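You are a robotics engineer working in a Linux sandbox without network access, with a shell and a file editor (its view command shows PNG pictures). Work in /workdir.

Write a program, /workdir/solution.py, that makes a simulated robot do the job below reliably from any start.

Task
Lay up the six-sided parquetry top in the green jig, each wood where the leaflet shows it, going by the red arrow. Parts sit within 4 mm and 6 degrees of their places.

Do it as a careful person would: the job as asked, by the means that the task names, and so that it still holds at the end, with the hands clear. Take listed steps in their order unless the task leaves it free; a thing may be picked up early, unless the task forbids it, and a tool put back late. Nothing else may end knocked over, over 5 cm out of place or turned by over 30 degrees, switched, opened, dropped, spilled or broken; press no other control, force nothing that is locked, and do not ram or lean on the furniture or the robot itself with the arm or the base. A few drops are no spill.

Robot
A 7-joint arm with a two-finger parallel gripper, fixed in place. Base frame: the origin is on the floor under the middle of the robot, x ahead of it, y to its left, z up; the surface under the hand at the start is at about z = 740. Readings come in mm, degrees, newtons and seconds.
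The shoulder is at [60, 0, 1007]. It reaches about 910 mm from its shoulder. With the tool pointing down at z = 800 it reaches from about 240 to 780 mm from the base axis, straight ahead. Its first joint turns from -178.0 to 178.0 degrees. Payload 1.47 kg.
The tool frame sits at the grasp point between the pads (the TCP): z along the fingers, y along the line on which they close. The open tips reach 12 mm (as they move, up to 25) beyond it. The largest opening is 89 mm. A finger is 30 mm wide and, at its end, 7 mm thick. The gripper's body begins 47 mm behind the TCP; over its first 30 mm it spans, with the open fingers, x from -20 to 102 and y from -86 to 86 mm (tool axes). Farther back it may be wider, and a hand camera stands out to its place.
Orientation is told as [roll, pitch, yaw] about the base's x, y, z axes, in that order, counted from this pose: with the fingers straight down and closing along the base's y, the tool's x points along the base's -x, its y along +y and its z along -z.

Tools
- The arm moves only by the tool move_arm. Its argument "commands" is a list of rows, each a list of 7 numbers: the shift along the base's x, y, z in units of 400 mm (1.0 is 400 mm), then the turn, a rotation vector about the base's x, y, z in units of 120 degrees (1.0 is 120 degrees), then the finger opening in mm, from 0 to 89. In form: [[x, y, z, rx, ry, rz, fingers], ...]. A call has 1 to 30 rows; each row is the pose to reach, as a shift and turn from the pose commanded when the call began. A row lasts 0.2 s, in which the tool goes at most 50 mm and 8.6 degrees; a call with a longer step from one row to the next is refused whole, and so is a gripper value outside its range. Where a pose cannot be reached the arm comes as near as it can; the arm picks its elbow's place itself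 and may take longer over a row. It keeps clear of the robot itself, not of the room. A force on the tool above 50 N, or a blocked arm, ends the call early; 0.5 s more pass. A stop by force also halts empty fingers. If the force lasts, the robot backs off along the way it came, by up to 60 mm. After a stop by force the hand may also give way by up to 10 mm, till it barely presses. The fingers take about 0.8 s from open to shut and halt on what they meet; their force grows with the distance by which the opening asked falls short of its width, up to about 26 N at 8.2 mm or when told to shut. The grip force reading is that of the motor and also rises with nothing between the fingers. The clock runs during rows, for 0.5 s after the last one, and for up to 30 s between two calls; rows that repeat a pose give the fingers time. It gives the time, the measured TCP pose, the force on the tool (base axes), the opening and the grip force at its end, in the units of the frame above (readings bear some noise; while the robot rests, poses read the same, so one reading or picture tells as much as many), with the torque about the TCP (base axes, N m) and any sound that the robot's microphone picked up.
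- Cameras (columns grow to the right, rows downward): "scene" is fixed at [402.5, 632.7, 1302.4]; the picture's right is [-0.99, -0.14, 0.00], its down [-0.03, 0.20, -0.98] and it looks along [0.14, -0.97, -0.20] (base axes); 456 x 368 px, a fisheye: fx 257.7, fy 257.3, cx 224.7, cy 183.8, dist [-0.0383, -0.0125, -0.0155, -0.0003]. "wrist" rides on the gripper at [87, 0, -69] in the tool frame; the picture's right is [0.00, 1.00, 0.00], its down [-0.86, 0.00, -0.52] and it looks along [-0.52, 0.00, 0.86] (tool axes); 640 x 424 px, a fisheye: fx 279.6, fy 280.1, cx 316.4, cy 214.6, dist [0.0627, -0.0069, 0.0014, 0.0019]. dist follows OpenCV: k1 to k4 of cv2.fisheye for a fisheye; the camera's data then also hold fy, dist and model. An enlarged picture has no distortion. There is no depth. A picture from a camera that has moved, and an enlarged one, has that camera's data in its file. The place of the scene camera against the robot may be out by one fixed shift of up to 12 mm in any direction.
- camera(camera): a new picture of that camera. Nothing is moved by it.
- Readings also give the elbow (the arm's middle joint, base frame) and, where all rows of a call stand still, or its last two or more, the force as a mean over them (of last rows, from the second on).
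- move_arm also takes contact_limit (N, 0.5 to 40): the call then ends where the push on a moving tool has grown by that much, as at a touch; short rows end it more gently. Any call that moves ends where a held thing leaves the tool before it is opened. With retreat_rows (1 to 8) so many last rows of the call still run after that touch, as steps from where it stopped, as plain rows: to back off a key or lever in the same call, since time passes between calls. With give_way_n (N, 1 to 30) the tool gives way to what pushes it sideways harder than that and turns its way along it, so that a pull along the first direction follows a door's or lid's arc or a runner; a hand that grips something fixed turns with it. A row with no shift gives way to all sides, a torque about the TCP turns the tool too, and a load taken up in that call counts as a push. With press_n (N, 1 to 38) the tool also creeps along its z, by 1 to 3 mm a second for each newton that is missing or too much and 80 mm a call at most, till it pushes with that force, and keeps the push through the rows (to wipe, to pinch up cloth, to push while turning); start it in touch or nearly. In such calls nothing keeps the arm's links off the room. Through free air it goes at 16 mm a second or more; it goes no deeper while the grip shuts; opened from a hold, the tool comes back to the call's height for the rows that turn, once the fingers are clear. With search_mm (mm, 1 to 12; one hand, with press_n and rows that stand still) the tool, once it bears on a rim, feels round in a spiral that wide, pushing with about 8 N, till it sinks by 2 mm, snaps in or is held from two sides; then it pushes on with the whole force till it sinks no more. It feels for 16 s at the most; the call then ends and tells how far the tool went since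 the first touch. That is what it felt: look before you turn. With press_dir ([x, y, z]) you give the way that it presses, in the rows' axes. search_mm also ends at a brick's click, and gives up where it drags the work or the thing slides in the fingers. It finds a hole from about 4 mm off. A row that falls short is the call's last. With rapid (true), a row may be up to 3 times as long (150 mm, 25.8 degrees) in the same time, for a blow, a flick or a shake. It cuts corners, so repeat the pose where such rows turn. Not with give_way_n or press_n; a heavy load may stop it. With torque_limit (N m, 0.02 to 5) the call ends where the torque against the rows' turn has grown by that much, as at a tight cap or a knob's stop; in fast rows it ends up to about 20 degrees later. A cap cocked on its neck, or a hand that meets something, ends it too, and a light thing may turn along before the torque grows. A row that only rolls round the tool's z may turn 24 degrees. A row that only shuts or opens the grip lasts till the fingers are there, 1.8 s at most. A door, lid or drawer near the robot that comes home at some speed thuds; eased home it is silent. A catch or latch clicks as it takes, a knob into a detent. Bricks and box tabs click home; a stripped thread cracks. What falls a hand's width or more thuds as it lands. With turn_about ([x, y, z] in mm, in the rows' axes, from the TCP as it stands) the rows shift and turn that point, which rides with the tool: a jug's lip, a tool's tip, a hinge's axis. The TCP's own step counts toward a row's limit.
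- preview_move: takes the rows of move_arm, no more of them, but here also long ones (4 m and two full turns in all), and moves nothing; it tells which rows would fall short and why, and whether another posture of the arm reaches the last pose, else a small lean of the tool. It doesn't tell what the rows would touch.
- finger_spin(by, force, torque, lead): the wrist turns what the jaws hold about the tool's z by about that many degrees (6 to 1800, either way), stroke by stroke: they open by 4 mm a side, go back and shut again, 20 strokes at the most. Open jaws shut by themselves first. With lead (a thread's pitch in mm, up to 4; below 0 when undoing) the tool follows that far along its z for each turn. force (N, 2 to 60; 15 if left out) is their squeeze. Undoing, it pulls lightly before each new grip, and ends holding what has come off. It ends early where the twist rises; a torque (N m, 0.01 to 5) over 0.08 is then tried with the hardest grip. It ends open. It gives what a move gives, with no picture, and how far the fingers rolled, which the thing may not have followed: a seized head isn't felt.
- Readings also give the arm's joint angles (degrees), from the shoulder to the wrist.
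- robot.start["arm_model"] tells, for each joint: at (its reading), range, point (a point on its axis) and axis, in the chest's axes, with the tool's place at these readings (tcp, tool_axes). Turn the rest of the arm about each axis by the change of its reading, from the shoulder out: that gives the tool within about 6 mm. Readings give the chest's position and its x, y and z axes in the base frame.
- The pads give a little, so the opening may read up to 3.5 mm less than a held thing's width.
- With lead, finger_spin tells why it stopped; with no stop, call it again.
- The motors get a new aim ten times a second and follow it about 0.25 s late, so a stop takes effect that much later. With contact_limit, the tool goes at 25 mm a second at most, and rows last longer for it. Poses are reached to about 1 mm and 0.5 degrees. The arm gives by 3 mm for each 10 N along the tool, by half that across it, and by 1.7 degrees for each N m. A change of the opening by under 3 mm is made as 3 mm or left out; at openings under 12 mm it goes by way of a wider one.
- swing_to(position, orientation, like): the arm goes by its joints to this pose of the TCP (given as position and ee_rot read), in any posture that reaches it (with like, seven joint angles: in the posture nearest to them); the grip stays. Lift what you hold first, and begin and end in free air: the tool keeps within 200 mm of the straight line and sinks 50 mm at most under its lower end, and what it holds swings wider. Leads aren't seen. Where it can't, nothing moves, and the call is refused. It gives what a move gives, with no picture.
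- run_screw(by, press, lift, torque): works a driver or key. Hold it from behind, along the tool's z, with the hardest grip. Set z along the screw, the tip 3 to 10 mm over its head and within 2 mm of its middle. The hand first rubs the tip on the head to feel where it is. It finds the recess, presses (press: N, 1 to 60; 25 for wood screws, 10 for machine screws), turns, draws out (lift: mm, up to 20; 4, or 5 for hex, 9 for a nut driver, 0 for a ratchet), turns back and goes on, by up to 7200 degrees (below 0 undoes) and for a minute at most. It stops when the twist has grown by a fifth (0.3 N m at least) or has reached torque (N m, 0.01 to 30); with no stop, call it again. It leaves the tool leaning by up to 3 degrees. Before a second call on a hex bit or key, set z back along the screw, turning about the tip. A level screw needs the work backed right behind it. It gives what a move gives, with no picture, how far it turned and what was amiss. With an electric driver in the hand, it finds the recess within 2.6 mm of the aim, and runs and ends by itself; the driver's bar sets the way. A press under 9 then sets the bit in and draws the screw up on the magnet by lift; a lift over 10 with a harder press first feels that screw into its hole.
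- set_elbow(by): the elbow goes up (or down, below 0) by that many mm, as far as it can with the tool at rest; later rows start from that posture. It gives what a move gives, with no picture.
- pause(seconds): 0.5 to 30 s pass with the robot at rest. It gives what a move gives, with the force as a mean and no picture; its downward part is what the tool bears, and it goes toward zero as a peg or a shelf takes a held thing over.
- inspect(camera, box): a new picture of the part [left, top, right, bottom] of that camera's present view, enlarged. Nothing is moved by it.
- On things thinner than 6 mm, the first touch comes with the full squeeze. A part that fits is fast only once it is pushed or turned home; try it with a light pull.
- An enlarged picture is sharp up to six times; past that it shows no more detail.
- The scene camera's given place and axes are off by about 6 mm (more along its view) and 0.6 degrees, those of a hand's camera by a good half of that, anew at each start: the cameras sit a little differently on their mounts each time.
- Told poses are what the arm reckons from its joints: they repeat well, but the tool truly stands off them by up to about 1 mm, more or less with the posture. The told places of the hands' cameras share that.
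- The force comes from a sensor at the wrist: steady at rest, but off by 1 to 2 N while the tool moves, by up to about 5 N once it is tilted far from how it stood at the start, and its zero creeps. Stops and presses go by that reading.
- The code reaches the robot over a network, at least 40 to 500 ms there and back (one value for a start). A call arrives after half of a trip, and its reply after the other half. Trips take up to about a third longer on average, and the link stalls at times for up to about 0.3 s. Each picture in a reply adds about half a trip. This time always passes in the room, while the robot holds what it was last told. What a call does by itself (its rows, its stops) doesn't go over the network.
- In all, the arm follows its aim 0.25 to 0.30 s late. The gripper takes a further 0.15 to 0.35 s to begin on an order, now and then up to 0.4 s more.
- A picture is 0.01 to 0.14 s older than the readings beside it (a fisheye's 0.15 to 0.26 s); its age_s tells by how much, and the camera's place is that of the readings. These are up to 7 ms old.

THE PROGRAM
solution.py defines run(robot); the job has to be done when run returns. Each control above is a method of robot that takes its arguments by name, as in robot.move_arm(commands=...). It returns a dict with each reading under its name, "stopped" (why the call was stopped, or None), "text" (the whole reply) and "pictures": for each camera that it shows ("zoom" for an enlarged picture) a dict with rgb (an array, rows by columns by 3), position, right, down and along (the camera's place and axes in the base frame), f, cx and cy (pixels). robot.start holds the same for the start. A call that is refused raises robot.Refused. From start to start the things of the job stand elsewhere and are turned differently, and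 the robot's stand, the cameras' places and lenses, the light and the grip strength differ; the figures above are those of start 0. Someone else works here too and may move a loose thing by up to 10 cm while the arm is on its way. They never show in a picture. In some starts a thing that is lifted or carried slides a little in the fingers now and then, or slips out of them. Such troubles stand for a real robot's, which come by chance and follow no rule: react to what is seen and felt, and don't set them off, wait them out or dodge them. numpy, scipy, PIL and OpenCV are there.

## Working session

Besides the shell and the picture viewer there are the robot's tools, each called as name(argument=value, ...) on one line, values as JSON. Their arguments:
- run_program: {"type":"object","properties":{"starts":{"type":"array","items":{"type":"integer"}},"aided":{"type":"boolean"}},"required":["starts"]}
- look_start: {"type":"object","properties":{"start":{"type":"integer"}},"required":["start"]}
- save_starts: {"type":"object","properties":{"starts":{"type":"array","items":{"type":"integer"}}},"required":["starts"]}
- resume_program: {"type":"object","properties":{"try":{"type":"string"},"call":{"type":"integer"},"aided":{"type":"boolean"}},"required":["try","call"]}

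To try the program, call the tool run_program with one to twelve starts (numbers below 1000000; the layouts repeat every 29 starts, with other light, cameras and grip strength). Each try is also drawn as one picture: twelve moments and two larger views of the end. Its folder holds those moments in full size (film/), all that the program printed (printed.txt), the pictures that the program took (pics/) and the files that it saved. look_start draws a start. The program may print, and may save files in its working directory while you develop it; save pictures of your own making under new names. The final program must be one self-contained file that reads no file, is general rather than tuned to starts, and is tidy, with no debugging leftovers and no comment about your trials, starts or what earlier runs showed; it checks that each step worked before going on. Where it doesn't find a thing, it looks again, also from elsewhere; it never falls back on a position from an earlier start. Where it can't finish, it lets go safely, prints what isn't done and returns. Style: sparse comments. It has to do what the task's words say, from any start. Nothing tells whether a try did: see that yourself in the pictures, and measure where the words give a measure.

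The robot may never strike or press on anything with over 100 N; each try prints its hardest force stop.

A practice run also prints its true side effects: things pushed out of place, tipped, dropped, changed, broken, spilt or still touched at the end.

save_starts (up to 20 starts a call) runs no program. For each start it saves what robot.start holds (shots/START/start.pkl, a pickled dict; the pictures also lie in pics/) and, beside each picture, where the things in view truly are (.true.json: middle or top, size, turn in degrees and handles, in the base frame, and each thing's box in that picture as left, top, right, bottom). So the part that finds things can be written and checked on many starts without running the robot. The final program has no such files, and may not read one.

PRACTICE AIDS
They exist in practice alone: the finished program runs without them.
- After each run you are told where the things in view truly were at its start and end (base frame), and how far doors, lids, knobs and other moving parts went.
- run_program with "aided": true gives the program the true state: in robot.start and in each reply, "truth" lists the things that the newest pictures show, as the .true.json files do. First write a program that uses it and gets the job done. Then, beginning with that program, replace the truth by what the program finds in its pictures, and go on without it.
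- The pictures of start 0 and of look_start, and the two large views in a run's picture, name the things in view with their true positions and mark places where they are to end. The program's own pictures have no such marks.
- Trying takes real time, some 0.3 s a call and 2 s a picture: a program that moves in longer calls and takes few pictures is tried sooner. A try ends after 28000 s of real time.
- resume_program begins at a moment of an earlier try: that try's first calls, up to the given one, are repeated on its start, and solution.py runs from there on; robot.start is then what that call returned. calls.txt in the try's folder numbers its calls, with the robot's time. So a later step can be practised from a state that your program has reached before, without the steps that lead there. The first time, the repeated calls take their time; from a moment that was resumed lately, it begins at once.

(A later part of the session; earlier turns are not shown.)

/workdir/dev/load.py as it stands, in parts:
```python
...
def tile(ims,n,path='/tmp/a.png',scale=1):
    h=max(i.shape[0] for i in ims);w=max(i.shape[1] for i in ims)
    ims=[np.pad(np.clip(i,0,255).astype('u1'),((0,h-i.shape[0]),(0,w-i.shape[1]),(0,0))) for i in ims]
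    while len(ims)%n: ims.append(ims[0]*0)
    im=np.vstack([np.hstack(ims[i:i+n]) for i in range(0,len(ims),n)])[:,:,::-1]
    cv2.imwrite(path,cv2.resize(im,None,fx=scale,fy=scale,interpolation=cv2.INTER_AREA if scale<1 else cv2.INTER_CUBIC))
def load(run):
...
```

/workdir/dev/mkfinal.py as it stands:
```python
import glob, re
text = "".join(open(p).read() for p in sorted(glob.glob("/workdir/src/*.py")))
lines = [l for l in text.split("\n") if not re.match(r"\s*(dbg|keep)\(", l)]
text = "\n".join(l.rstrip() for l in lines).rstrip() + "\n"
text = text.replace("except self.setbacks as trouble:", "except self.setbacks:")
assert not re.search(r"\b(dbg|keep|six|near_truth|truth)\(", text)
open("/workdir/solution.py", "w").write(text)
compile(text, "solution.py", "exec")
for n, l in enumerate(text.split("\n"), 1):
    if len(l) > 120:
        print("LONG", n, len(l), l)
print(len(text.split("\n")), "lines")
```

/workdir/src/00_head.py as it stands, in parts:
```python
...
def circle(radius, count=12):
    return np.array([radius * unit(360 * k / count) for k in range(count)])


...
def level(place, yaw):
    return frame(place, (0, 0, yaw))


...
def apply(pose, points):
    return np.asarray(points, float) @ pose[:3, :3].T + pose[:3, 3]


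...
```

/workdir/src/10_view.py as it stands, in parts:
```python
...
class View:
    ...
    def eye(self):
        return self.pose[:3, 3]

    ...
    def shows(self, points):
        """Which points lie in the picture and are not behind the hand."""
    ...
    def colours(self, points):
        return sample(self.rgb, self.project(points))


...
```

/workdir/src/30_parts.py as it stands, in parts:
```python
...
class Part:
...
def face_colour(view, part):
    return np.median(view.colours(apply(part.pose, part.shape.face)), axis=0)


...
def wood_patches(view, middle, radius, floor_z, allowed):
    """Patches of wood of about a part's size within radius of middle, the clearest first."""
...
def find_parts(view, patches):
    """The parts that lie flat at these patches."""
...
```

run_program(starts=[2936,74,71,83,79,110], aided=true)

```text
start 2936: the program ran to its end; ended at 841 s after 527 calls; force stops 0; side effects: none; picture: runs/025_start2936/film.png
truly, at the start (base frame, mm): mitred border strip middle [489.0, 531.0, 750.0], turned -24.0 degrees; mitred border strip middle [276.0, 571.0, 750.0], turned -138.0 degrees; mitred border strip middle [134.0, 704.0, 750.0], turned -121.0 degrees; mitred border strip middle [768.0, 8.0, 750.0], turned -33.0 degrees; mitred border strip middle [602.0, 415.0, 750.0], turned -29.0 degrees; mitred border strip middle [752.0, 235.0, 750.0], turned -155.0 degrees; maple lozenge middle [49.0, 566.0, 750.0], turned 5.0 degrees; maple lozenge middle [348.0, 496.0, 750.0], turned -170.0 degrees; maple lozenge middle [488.0, 6.0, 750.0], turned -1.0 degrees; maple lozenge middle [205.0, 659.0, 750.0], turned -167.0 degrees; cherry lozenge middle [629.0, 163.0, 750.0], turned -157.0 degrees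; cherry lozenge middle [666.0, -39.0, 750.0], turned -25.0 degrees; cherry lozenge middle [577.0, 59.0, 750.0], turned -42.0 degrees; cherry lozenge middle [407.0, 762.0, 750.0], turned 58.0 degrees; walnut lozenge middle [209.0, 411.0, 750.0], turned -28.0 degrees; walnut lozenge middle [613.0, 289.0, 750.0], turned 126.0 degrees
truly, at the end (base frame, mm): mitred border strip middle [383.0, 250.0, 759.0], turned -15.0 degrees; mitred border strip middle [430.0, 422.0, 759.0], turned 165.0 degrees; mitred border strip middle [344.0, 400.0, 759.0], turned -135.0 degrees; mitred border strip middle [493.0, 359.0, 759.0], turned 105.0 degrees; mitred border strip middle [470.0, 273.0, 759.0], turned 45.0 degrees; mitred border strip middle [320.0, 313.0, 759.0], turned -75.0 degrees; maple lozenge middle [379.0, 363.0, 759.0], turned -44.0 degrees; maple lozenge middle [455.0, 384.0, 759.0], turned 136.0 degrees; maple lozenge middle [434.0, 308.0, 759.0], turned -45.0 degrees; maple lozenge middle [359.0, 288.0, 759.0], turned 135.0 degrees; cherry lozenge middle [417.0, 374.0, 759.0], turned -105.0 degrees; cherry lozenge middle [397.0, 298.0, 759.0], turned 76.0 degrees; cherry lozenge middle [472.0, 318.0, 759.0], turned 75.0 degrees; cherry lozenge middle [341.0, 353.0, 759.0], turned 76.0 degrees; walnut lozenge middle [368.0, 326.0, 759.0], turned 16.0 degrees; walnut lozenge middle [389.0, 401.0, 759.0], turned 15.0 degrees

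start 74: the program ran to its end; ended at 1002 s after 564 calls; force stops 0; side effects: none; picture: runs/025_start74/film.png
truly, at the start (base frame, mm): mitred border strip middle [599.0, 339.0, 750.0], turned -122.0 degrees; mitred border strip middle [703.0, 442.0, 750.0], turned -116.0 degrees; mitred border strip middle [576.0, 536.0, 750.0], turned -42.0 degrees; mitred border strip middle [545.0, -102.0, 750.0], turned -81.0 degrees; mitred border strip middle [657.0, 87.0, 750.0], turned -85.0 degrees; mitred border strip middle [678.0, -362.0, 750.0], turned -36.0 degrees; maple lozenge middle [417.0, 386.0, 750.0], turned 160.0 degrees; maple lozenge middle [333.0, 262.0, 750.0], turned -118.0 degrees; maple lozenge middle [603.0, -257.0, 750.0], turned -162.0 degrees; maple lozenge middle [525.0, 439.0, 750.0], turned -6.0 degrees; cherry lozenge middle [437.0, -147.0, 750.0], turned -147.0 degrees; cherry lozenge middle [282.0, 143.0, 750.0], turned 22.0 degrees; cherry lozenge middle [410.0, -268.0, 750.0], turned 73.0 degrees; cherry lozenge middle [422.0, 499.0, 750.0], turned -64.0 degrees; walnut lozenge middle [271.0, 395.0, 750.0], turned 42.0 degrees; walnut lozenge middle [328.0, -101.0, 750.0], turned 121.0 degrees
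truly, at the end (base frame, mm): mitred border strip middle [552.0, 145.0, 759.0], turned 120.0 degrees; mitred border strip middle [398.0, 145.0, 759.0], turned -120.0 degrees; mitred border strip middle [552.0, 56.0, 759.0], turned 60.0 degrees; mitred border strip middle [398.0, 55.0, 759.0], turned -60.0 degrees; mitred border strip middle [475.0, 190.0, 759.0], turned 180.0 degrees; mitred border strip middle [475.0, 11.0, 759.0], turned 0.0 degrees; maple lozenge middle [475.0, 62.0, 759.0], turned 90.0 degrees; maple lozenge middle [475.0, 140.0, 759.0], turned -90.0 degrees; maple lozenge middle [408.0, 100.0, 759.0], turned -90.0 degrees; maple lozenge middle [543.0, 100.0, 759.0], turned 90.0 degrees; cherry lozenge middle [510.0, 121.0, 759.0], turned -150.0 degrees; cherry lozenge middle [442.0, 159.0, 759.0], turned 30.0 degrees; cherry lozenge middle [442.0, 81.0, 759.0], turned 30.0 degrees; cherry lozenge middle [509.0, 41.0, 759.0], turned -150.0 degrees; walnut lozenge middle [509.0, 159.0, 759.0], turned -30.0 degrees; walnut lozenge middle [442.0, 120.0, 759.0], turned 151.0 degrees

start 71: the program ran to its end; ended at 1034 s after 626 calls; force stops 0; side effects: none; picture: runs/025_start71/film.png
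truly, at the start (base frame, mm): mitred border strip middle [80.0, 458.0, 750.0], turned 38.0 degrees; mitred border strip middle [424.0, 574.0, 750.0], turned 151.0 degrees; mitred border strip middle [259.0, 659.0, 750.0], turned -43.0 degrees; mitred border strip middle [613.0, 414.0, 750.0], turned 147.0 degrees; mitred border strip middle [572.0, 111.0, 750.0], turned 105.0 degrees; mitred border strip middle [681.0, 324.0, 750.0], turned -147.0 degrees; maple lozenge middle [-116.0, 674.0, 750.0], turned -104.0 degrees; maple lozenge middle [66.0, 669.0, 750.0], turned -132.0 degrees; maple lozenge middle [486.0, 54.0, 750.0], turned 65.0 degrees; maple lozenge middle [206.0, 595.0, 750.0], turned 172.0 degrees; cherry lozenge middle [527.0, 342.0, 750.0], turned -38.0 degrees; cherry lozenge middle [308.0, 177.0, 750.0], turned -87.0 degrees; cherry lozenge middle [435.0, 138.0, 750.0], turned 85.0 degrees; cherry lozenge middle [168.0, 810.0, 750.0], turned 47.0 degrees; walnut lozenge middle [216.0, 272.0, 750.0], turned -96.0 degrees; walnut lozenge middle [405.0, 340.0, 750.0], turned 61.0 degrees
truly, at the end (base frame, mm): mitred border strip middle [387.0, 465.0, 759.0], turned 105.0 degrees; mitred border strip middle [364.0, 379.0, 759.0], turned 45.0 degrees; mitred border strip middle [324.0, 528.0, 759.0], turned 165.0 degrees; mitred border strip middle [238.0, 505.0, 759.0], turned -135.0 degrees; mitred border strip middle [277.0, 356.0, 759.0], turned -15.0 degrees; mitred border strip middle [214.0, 419.0, 759.0], turned -75.0 degrees; maple lozenge middle [252.0, 395.0, 759.0], turned 135.0 degrees; maple lozenge middle [349.0, 490.0, 759.0], turned -45.0 degrees; maple lozenge middle [328.0, 415.0, 759.0], turned 135.0 degrees; maple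 lozenge middle [273.0, 469.0, 759.0], turned 135.0 degrees; cherry lozenge middle [290.0, 404.0, 759.0], turned 75.0 degrees; cherry lozenge middle [367.0, 424.0, 759.0], turned -105.0 degrees; cherry lozenge middle [311.0, 479.0, 759.0], turned 75.0 degrees; cherry lozenge middle [235.0, 460.0, 759.0], turned 75.0 degrees; walnut lozenge middle [338.0, 453.0, 759.0], turned -165.0 degrees; walnut lozenge middle [262.0, 432.0, 759.0], turned 15.0 degrees

start 83: the program ran to its end; ended at 861 s after 558 calls; force stops 0; side effects: none; picture: runs/025_start83/film.png
truly, at the start (base frame, mm): mitred border strip middle [418.0, 274.0, 750.0], turned 79.0 degrees; mitred border strip middle [701.0, 278.0, 750.0], turned 65.0 degrees; mitred border strip middle [329.0, 339.0, 750.0], turned 126.0 degrees; mitred border strip middle [644.0, -240.0, 750.0], turned -61.0 degrees; mitred border strip middle [647.0, -130.0, 750.0], turned -31.0 degrees; mitred border strip middle [549.0, -430.0, 750.0], turned -88.0 degrees; maple lozenge middle [726.0, 434.0, 750.0], turned -96.0 degrees; maple lozenge middle [639.0, -16.0, 750.0], turned -112.0 degrees; maple lozenge middle [348.0, -216.0, 750.0], turned 99.0 degrees; maple lozenge middle [370.0, 451.0, 750.0], turned 5.0 degrees; cherry lozenge middle [522.0, -279.0, 750.0], turned 158.0 degrees; cherry lozenge middle [275.0, -34.0, 750.0], turned 109.0 degrees; cherry lozenge middle [422.0, -312.0, 750.0], turned -85.0 degrees; cherry lozenge middle [667.0, 129.0, 750.0], turned 67.0 degrees; walnut lozenge middle [290.0, 228.0, 750.0], turned 40.0 degrees; walnut lozenge middle [309.0, -321.0, 750.0], turned 112.0 degrees
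truly, at the end (base frame, mm): mitred border strip middle [475.0, -39.0, 759.0], turned 0.0 degrees; mitred border strip middle [475.0, 140.0, 759.0], turned -180.0 degrees; mitred border strip middle [397.0, 6.0, 759.0], turned -60.0 degrees; mitred border strip middle [552.0, 95.0, 759.0], turned 120.0 degrees; mitred border strip middle [552.0, 5.0, 759.0], turned 60.0 degrees; mitred border strip middle [398.0, 95.0, 759.0], turned -120.0 degrees; maple lozenge middle [407.0, 50.0, 759.0], turned -90.0 degrees; maple lozenge middle [543.0, 50.0, 759.0], turned -90.0 degrees; maple lozenge middle [475.0, 89.0, 759.0], turned -90.0 degrees; maple lozenge middle [475.0, 12.0, 759.0], turned -90.0 degrees; cherry lozenge middle [441.0, 31.0, 759.0], turned -150.0 degrees; cherry lozenge middle [441.0, 109.0, 759.0], turned -150.0 degrees; cherry lozenge middle [509.0, 70.0, 759.0], turned 30.0 degrees; cherry lozenge middle [508.0, -8.0, 759.0], turned 29.0 degrees; walnut lozenge middle [510.0, 108.0, 759.0], turned -30.0 degrees; walnut lozenge middle [510.0, 31.0, 759.0], turned 150.0 degrees

start 79: the program ran to its end; ended at 844 s after 534 calls; force stops 0; side effects: none; picture: runs/025_start79/film.png
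truly, at the start (base frame, mm): mitred border strip middle [717.0, 168.0, 750.0], turned -67.0 degrees; mitred border strip middle [628.0, 63.0, 750.0], turned -180.0 degrees; mitred border strip middle [554.0, 266.0, 750.0], turned -5.0 degrees; mitred border strip middle [654.0, -141.0, 750.0], turned -63.0 degrees; mitred border strip middle [601.0, -401.0, 750.0], turned -87.0 degrees; mitred border strip middle [714.0, -535.0, 750.0], turned -143.0 degrees; maple lozenge middle [338.0, 78.0, 750.0], turned -128.0 degrees; maple lozenge middle [516.0, 30.0, 750.0], turned 5.0 degrees; maple lozenge middle [415.0, -516.0, 750.0], turned -5.0 degrees; maple lozenge middle [445.0, 174.0, 750.0], turned 79.0 degrees; cherry lozenge middle [545.0, -564.0, 750.0], turned -101.0 degrees; cherry lozenge middle [311.0, -402.0, 750.0], turned 130.0 degrees; cherry lozenge middle [457.0, -423.0, 750.0], turned 103.0 degrees; cherry lozenge middle [425.0, 46.0, 750.0], turned -77.0 degrees; walnut lozenge middle [293.0, -123.0, 750.0], turned -47.0 degrees; walnut lozenge middle [422.0, -323.0, 750.0], turned -87.0 degrees
truly, at the end (base frame, mm): mitred border strip middle [475.0, -60.0, 759.0], turned -180.0 degrees; mitred border strip middle [552.0, -105.0, 759.0], turned 120.0 degrees; mitred border strip middle [398.0, -195.0, 759.0], turned -60.0 degrees; mitred border strip middle [475.0, -239.0, 759.0], turned 0.0 degrees; mitred border strip middle [553.0, -194.0, 759.0], turned 60.0 degrees; mitred border strip middle [398.0, -105.0, 759.0], turned -120.0 degrees; maple lozenge middle [475.0, -188.0, 759.0], turned 91.0 degrees; maple lozenge middle [543.0, -150.0, 759.0], turned -90.0 degrees; maple lozenge middle [407.0, -149.0, 759.0], turned 90.0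 degrees; maple lozenge middle [476.0, -111.0, 759.0], turned 90.0 degrees; cherry lozenge middle [509.0, -209.0, 759.0], turned 30.0 degrees; cherry lozenge middle [441.0, -91.0, 759.0], turned -150.0 degrees; cherry lozenge middle [441.0, -169.0, 759.0], turned -150.0 degrees; cherry lozenge middle [510.0, -130.0, 759.0], turned 30.0 degrees; walnut lozenge middle [509.0, -91.0, 759.0], turned -30.0 degrees; walnut lozenge middle [442.0, -209.0, 759.0], turned -30.0 degrees

start 110: the program ran to its end; ended at 964 s after 599 calls; force stops 0; side effects: none; picture: runs/025_start110/film.png
truly, at the start (base frame, mm): mitred border strip middle [430.0, 479.0, 750.0], turned -21.0 degrees; mitred border strip middle [562.0, 490.0, 750.0], turned -93.0 degrees; mitred border strip middle [622.0, 553.0, 750.0], turned 111.0 degrees; mitred border strip middle [550.0, 64.0, 750.0], turned 8.0 degrees; mitred border strip middle [750.0, 3.0, 750.0], turned 53.0 degrees; mitred border strip middle [551.0, -18.0, 750.0], turned 165.0 degrees; maple lozenge middle [351.0, 575.0, 750.0], turned 95.0 degrees; maple lozenge middle [604.0, 374.0, 750.0], turned -29.0 degrees; maple lozenge middle [276.0, -52.0, 750.0], turned -76.0 degrees; maple lozenge middle [370.0, 679.0, 750.0], turned -75.0 degrees; cherry lozenge middle [430.0, -5.0, 750.0], turned 99.0 degrees; cherry lozenge middle [354.0, -160.0, 750.0], turned -89.0 degrees; cherry lozenge middle [241.0, 196.0, 750.0], turned 38.0 degrees; cherry lozenge middle [280.0, 480.0, 750.0], turned 148.0 degrees; walnut lozenge middle [246.0, 341.0, 750.0], turned -73.0 degrees; walnut lozenge middle [413.0, 100.0, 750.0], turned 79.0 degrees
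truly, at the end (base frame, mm): mitred border strip middle [502.0, 255.0, 759.0], turned 60.0 degrees; mitred border strip middle [347.0, 344.0, 759.0], turned -120.0 degrees; mitred border strip middle [347.0, 256.0, 759.0], turned -60.0 degrees; mitred border strip middle [425.0, 211.0, 759.0], turned 0.0 degrees; mitred border strip middle [502.0, 345.0, 759.0], turned 120.0 degrees; mitred border strip middle [425.0, 390.0, 759.0], turned -180.0 degrees; maple lozenge middle [425.0, 339.0, 759.0], turned 90.0 degrees; maple lozenge middle [424.0, 261.0, 759.0], turned 90.0 degrees; maple lozenge middle [357.0, 299.0, 759.0], turned 90.0 degrees; maple lozenge middle [493.0, 300.0, 759.0], turned -90.0 degrees; cherry lozenge middle [459.0, 320.0, 759.0], turned -150.0 degrees; cherry lozenge middle [391.0, 281.0, 759.0], turned 30.0 degrees; cherry lozenge middle [392.0, 359.0, 759.0], turned 30.0 degrees; cherry lozenge middle [458.0, 241.0, 759.0], turned 28.0 degrees; walnut lozenge middle [390.0, 242.0, 759.0], turned 150.0 degrees; walnut lozenge middle [458.0, 359.0, 759.0], turned 151.0 degrees
```

```bash
cd /workdir && for d in runs/025_*; do echo "== $d chaos $(grep -c '#.*CHAOS' $d/log.txt) surveys $(grep -c survey $d/log.txt)"; grep -oE "TROUBLE.*" $d/log.txt | sort | uniq -c | tr '\n' ';'; echo; grep -oE "STRAY \w+ [0-9.]+" $d/log.txt | cut -c7- | tr '\n' ';'; echo; done
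```

```text
== runs/025_start110 chaos 4 surveys 1
      4 TROUBLE a part slipped out of the fingers;      1 TROUBLE no walnut can be got at;      1 TROUBLE the grip missed;
strip 0.78;maple 0.78;maple 0.6;cherry 0.7;walnut 0.8;
== runs/025_start2936 chaos 0 surveys 3

maple 0.44;maple 0.46;
== runs/025_start71 chaos 1 surveys 1
      5 TROUBLE a part slipped out of the fingers;      1 TROUBLE the fingers met something on the way down;
strip 0.85;strip 0.83;strip 0.8;strip 0.86;strip 0.84;strip 0.81;walnut 0.84;
== runs/025_start74 chaos 1 surveys 1
      3 TROUBLE a part slipped out of the fingers;
strip 0.82;maple 0.77;walnut 0.84;
== runs/025_start79 chaos 4 surveys 1
      4 TROUBLE a part slipped out of the fingers;      1 TROUBLE the grip missed;
strip 0.73;strip 0.62;maple 0.85;cherry 0.79;walnut 0.82;
== runs/025_start83 chaos 2 surveys 1
      2 TROUBLE a part slipped out of the fingers;      1 TROUBLE a strip did not seat;      1 TROUBLE the fingers met something on the way down;
strip 0.79;strip 0.9;strip 0.79;maple 0.88;
```

```bash
cd /workdir && grep -E "^#.*(survey|STRAY|GONE)" runs/025_start2936/log.txt | cut -c1-170; grep -E "^#" runs/025_start110/log.txt | grep -B4 -A7 "no walnut" | cut -c1-130;  cat > dev/m1.py <<'E'
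exec(open('/workdir/dev/load.py').read())
K,V=load('025_start2936'); cal=[k for k in K if k['tag']=='cal'][-1]; M,J=cal['M'],cal['J']
T=[(49,566,5),(348,496,-170),(488,6,-1),(205,659,-167)]
ims=[]
for n in [n for n in V if 28<n<52 and 'dist' in V[n].p]:
    v=V[n](M); v.rgb=np.float32(v.rgb/np.array([0.87,1.035,1.09])); row=[]
    for x,y,a in T:
        P=level((x,y,750),a)
        if np.linalg.norm(v.eye[:2]-(x,y))<420 and v.shows(P[:3,3]):
            pa=wood_patches(v,v.eye,420,740,lambda p:np.linalg.norm(p[...,:2]-(x,y),axis=-1)<30)
            f=find_parts(v,pa)
            row.append(((x,y),[round(float(p.score),2) for p in pa],[(p.kind,round(p.merit,2)) for p in f],face_colour(v,Part('maple',P)).round().tolist(),np.median(v.colours(apply(P,circle(72,60))),0).round().tolist()))
    print(n,*row,sep='\n   ')
    if n<40: ims.append(v.rgb)
tile(ims,3,scale=0.75)
E
python3 dev/m1.py
```

```text
#35 survey {'strip': 6, 'maple': 4, 'cherry': 4, 'walnut': 4} [427, 436, 407, 624]
#158 STRAY maple 0.44 [673.53, 59.88, 780.82] yaw -136.43 tilt 84.15 true ([488.0, 6.0, 750.0], -1.0, 0)
#168 survey {'strip': 1, 'maple': 3, 'cherry': 4, 'walnut': 4} [427, 436, 408, 624]
#174 STRAY maple 0.46 [316.57, 290.63, 772.43] yaw -96.82 tilt 60.84 true ([348.0, 496.0, 750.0], -170.0, 0)
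#186 survey {'strip': 1, 'maple': 4, 'cherry': 4, 'walnut': 4} [623, 406, 436, 426]
#567 TROUBLE a part slipped out of the fingers
#574 STRAY walnut 0.8 [459.15, 281.44, 769.66] yaw -32.31 tilt 26.74 true ([458.0, 359.0, 759.0], 151.0, 0)
#578 sight 266 1.0
#578 LAID m-0.9,-0.0,-0.3:0.8:1.0 m-0.6,-0.6,0.6:0.8:1.0 c-0.1,-0.5,0.6:0.8:1.0 c0.1,0.5,-0.1:0.7:1.0 s0.3,-0.3,-0.1:0.8:1.0 s-0.4
#578 TROUBLE no walnut can be got at
#580 sight 266 1.0
#580 LAID s0.1,-0.3,0.1:0.8:1.0 s-0.3,0.0,-0.0:0.7:1.0 s0.2,-0.2,-0.1:0.7:1.0 s-0.3,-0.5,0.1:0.8:1.0 s0.1,0.1,-0.4:0.8:1.0 s-0.1,-
#585 sight 267 1.0
#585 LAID s0.2,-0.4,-0.1:0.8:1.0 s-0.1,-0.1,-0.0:0.7:1.0 s0.3,-0.1,-0.1:0.7:1.0 s-0.3,-0.4,0.2:0.8:1.0 s0.2,-0.0,-0.4:0.8:1.0 s-0.
#588 seat -0.3
#591 sight 267 1.0
#591 LAID s0.3,-0.4,-0.1:0.8:1.0 s-0.1,-0.1,-0.0:0.7:1.0 s0.3,-0.2,-0.3:0.7:1.0 s-0.3,-0.4,0.1:0.8:1.0 s0.2,0.0,-0.4:0.8:1.0 s-0.2
29
   ((348, 496), [0.85, 0.51, 0.5, 0.4, 0.3], [('maple', 0.52)], [257.0, 244.0, 225.0], [151.0, 155.0, 151.0])
   ((488, 6), [0.78, 0.62], [('maple', 0.71)], [236.0, 226.0, 206.0], [141.0, 148.0, 154.0])
31
   ((348, 496), [0.89, 0.53, 0.53, 0.39], [('maple', 1.0)], [232.0, 222.0, 203.0], [132.0, 135.0, 133.0])
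   ((205, 659), [0.85, 0.52], [('maple', 1.0)], [243.0, 229.0, 207.0], [151.0, 154.0, 154.0])
33
   ((49, 566), [0.91, 0.58, 0.57], [('maple', 1.0)], [237.0, 222.0, 198.0], [149.0, 152.0, 151.0])
   ((348, 496), [0.88, 0.53, 0.53], [('maple', 1.0)], [220.0, 211.0, 194.0], [125.0, 128.0, 129.0])
   ((205, 659), [0.89, 0.55], [('maple', 1.0)], [231.0, 219.0, 196.0], [144.0, 146.0, 147.0])
35
   ((49, 566), [0.9, 0.55, 0.55], [('maple', 1.0)], [248.0, 231.0, 206.0], [158.0, 162.0, 162.0])
   ((205, 659), [0.89, 0.56, 0.56], [('maple', 1.0)], [240.0, 227.0, 202.0], [146.0, 149.0, 149.0])
37
   ((348, 496), [0.89, 0.55, 0.45], [('maple', 1.0)], [234.0, 224.0, 205.0], [121.0, 125.0, 127.0])
   ((205, 659), [0.88, 0.56], [('maple', 1.0)], [245.0, 231.0, 209.0], [148.0, 151.0, 151.0])
45
```

View /tmp/a.png

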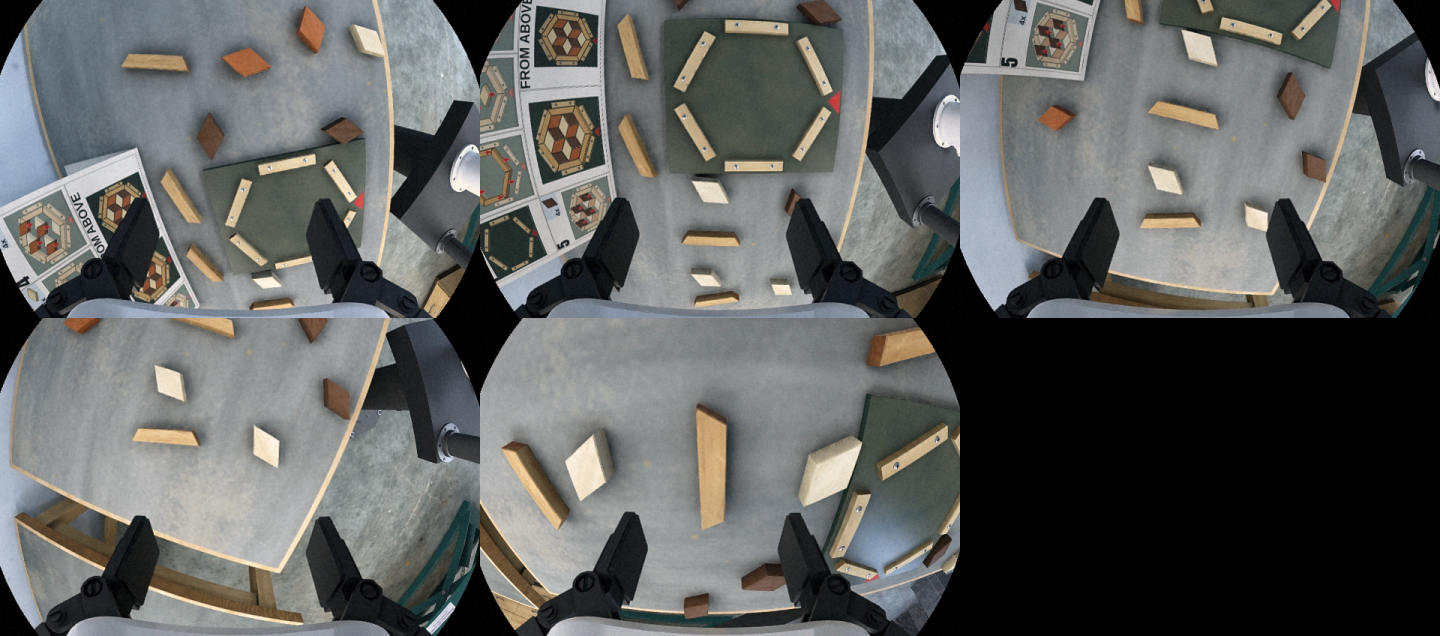

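```bash
cd /workdir && python3 dev/mkfinal.py && cp solution.py dev/final_v3.py && rm -rf src_bak_final3 && cp -r src src_bak_final3 && diff dev/final_v2.py solution.py | grep '^>' | cut -c1-125; python3 - <<'E'
import ast,re
t=open('/workdir/solution.py').read(); T=ast.parse(t)
names=[n.name for n in ast.walk(T) if isinstance(n,(ast.FunctionDef,ast.ClassDef))]+re.findall(r'\b[A-Z][A-Z_]{2,}\b',t)+[a.asname or a.name for n in T.body if isinstance(n,(ast.Import,ast.ImportFrom)) for a in n.names]
print('unused',[n for n in set(names) if len(re.findall(r'\b'+n+r'\b',t))<2], 'open(' in t, t.count('print('))
E
```

```text
1834 lines
>     """A wrist picture, corrected for the error of the camera's mount and for its colour cast."""
>     def __init__(self, picture, tool, width, on_tool, mount, cast=1.0):
>         self.rgb = np.float32(np.asarray(picture["rgb"]) / cast)
> def is_wood(view, part, jig):
>     """Whether a face in the jig is wood and not the green board, going by its colour against the fences."""
>     fences = [apply(level((0, 0, FENCE_HIGH), angle), (FENCE_OUT - 4, y, 0))
>               for angle in FENCE_ANGLES for y in range(-20, 21, 5)]
>     face, fence = face_colour(view, part), np.median(view.colours(apply(jig, fences)), axis=0)
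>     red, light = (measure(face) - measure(fence) for measure in (redness, lightness))
>     return light + 2.5 * red > -0.6
> 
> 
> def paper_cast(view, leaflet):
>     """The camera's colour cast, from the white paper beside the plan view."""
>     points = grid(np.arange(-120, 120, 5.0), (-150, -140, 140, 150)).reshape(-1, 3)
>     paper = np.median(view.colours(apply(leaflet @ PLAN, points)), axis=0)
>     return paper / paper.mean()
> 
> 
>         self.mount, self.cast = np.eye(4), np.ones(3)
>         return View(picture, self.pose, self.width, self.told_camera, self.mount, self.cast)
>         if not (self.handled and self.handled.shape is STRIP):
>             return
>         before, now = ([part for part in parts if part.shape is STRIP]
>                        for parts in ([self.handled] + self.untouched, self.loose))
>         if len(now) == len(before):
>             _, heirs = linear_sum_assignment(np.sqrt([[distance(a.pose, b.pose) for b in now] for a in before]))
>             part = now[heirs[0]]
>             if part.pose[:3, 0] @ self.handled.pose[:3, 0] < -0.7:
>                 self.leaflet, self.slots, arm.cast = leaflet, border_plan() + plan, paper_cast(view, leaflet)
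>                 if part.merit > 0.35 and is_wood(view, part, self.jig):
>         elif bench.strays():
>             # A stray that offers no move may have been seen wrongly.
>             arm.last_hold, bench.loose = bench.strays()[0].pose, list(filter(bench.lies_flat, bench.loose))
>             bench.check_jig()
unused ['run', 'BORDER_REPLICATE', 'TM_CCOEFF_NORMED', 'MORPH_ELLIPSE', 'INTER_LINEAR', 'MORPH_TOPHAT'] False 1
```

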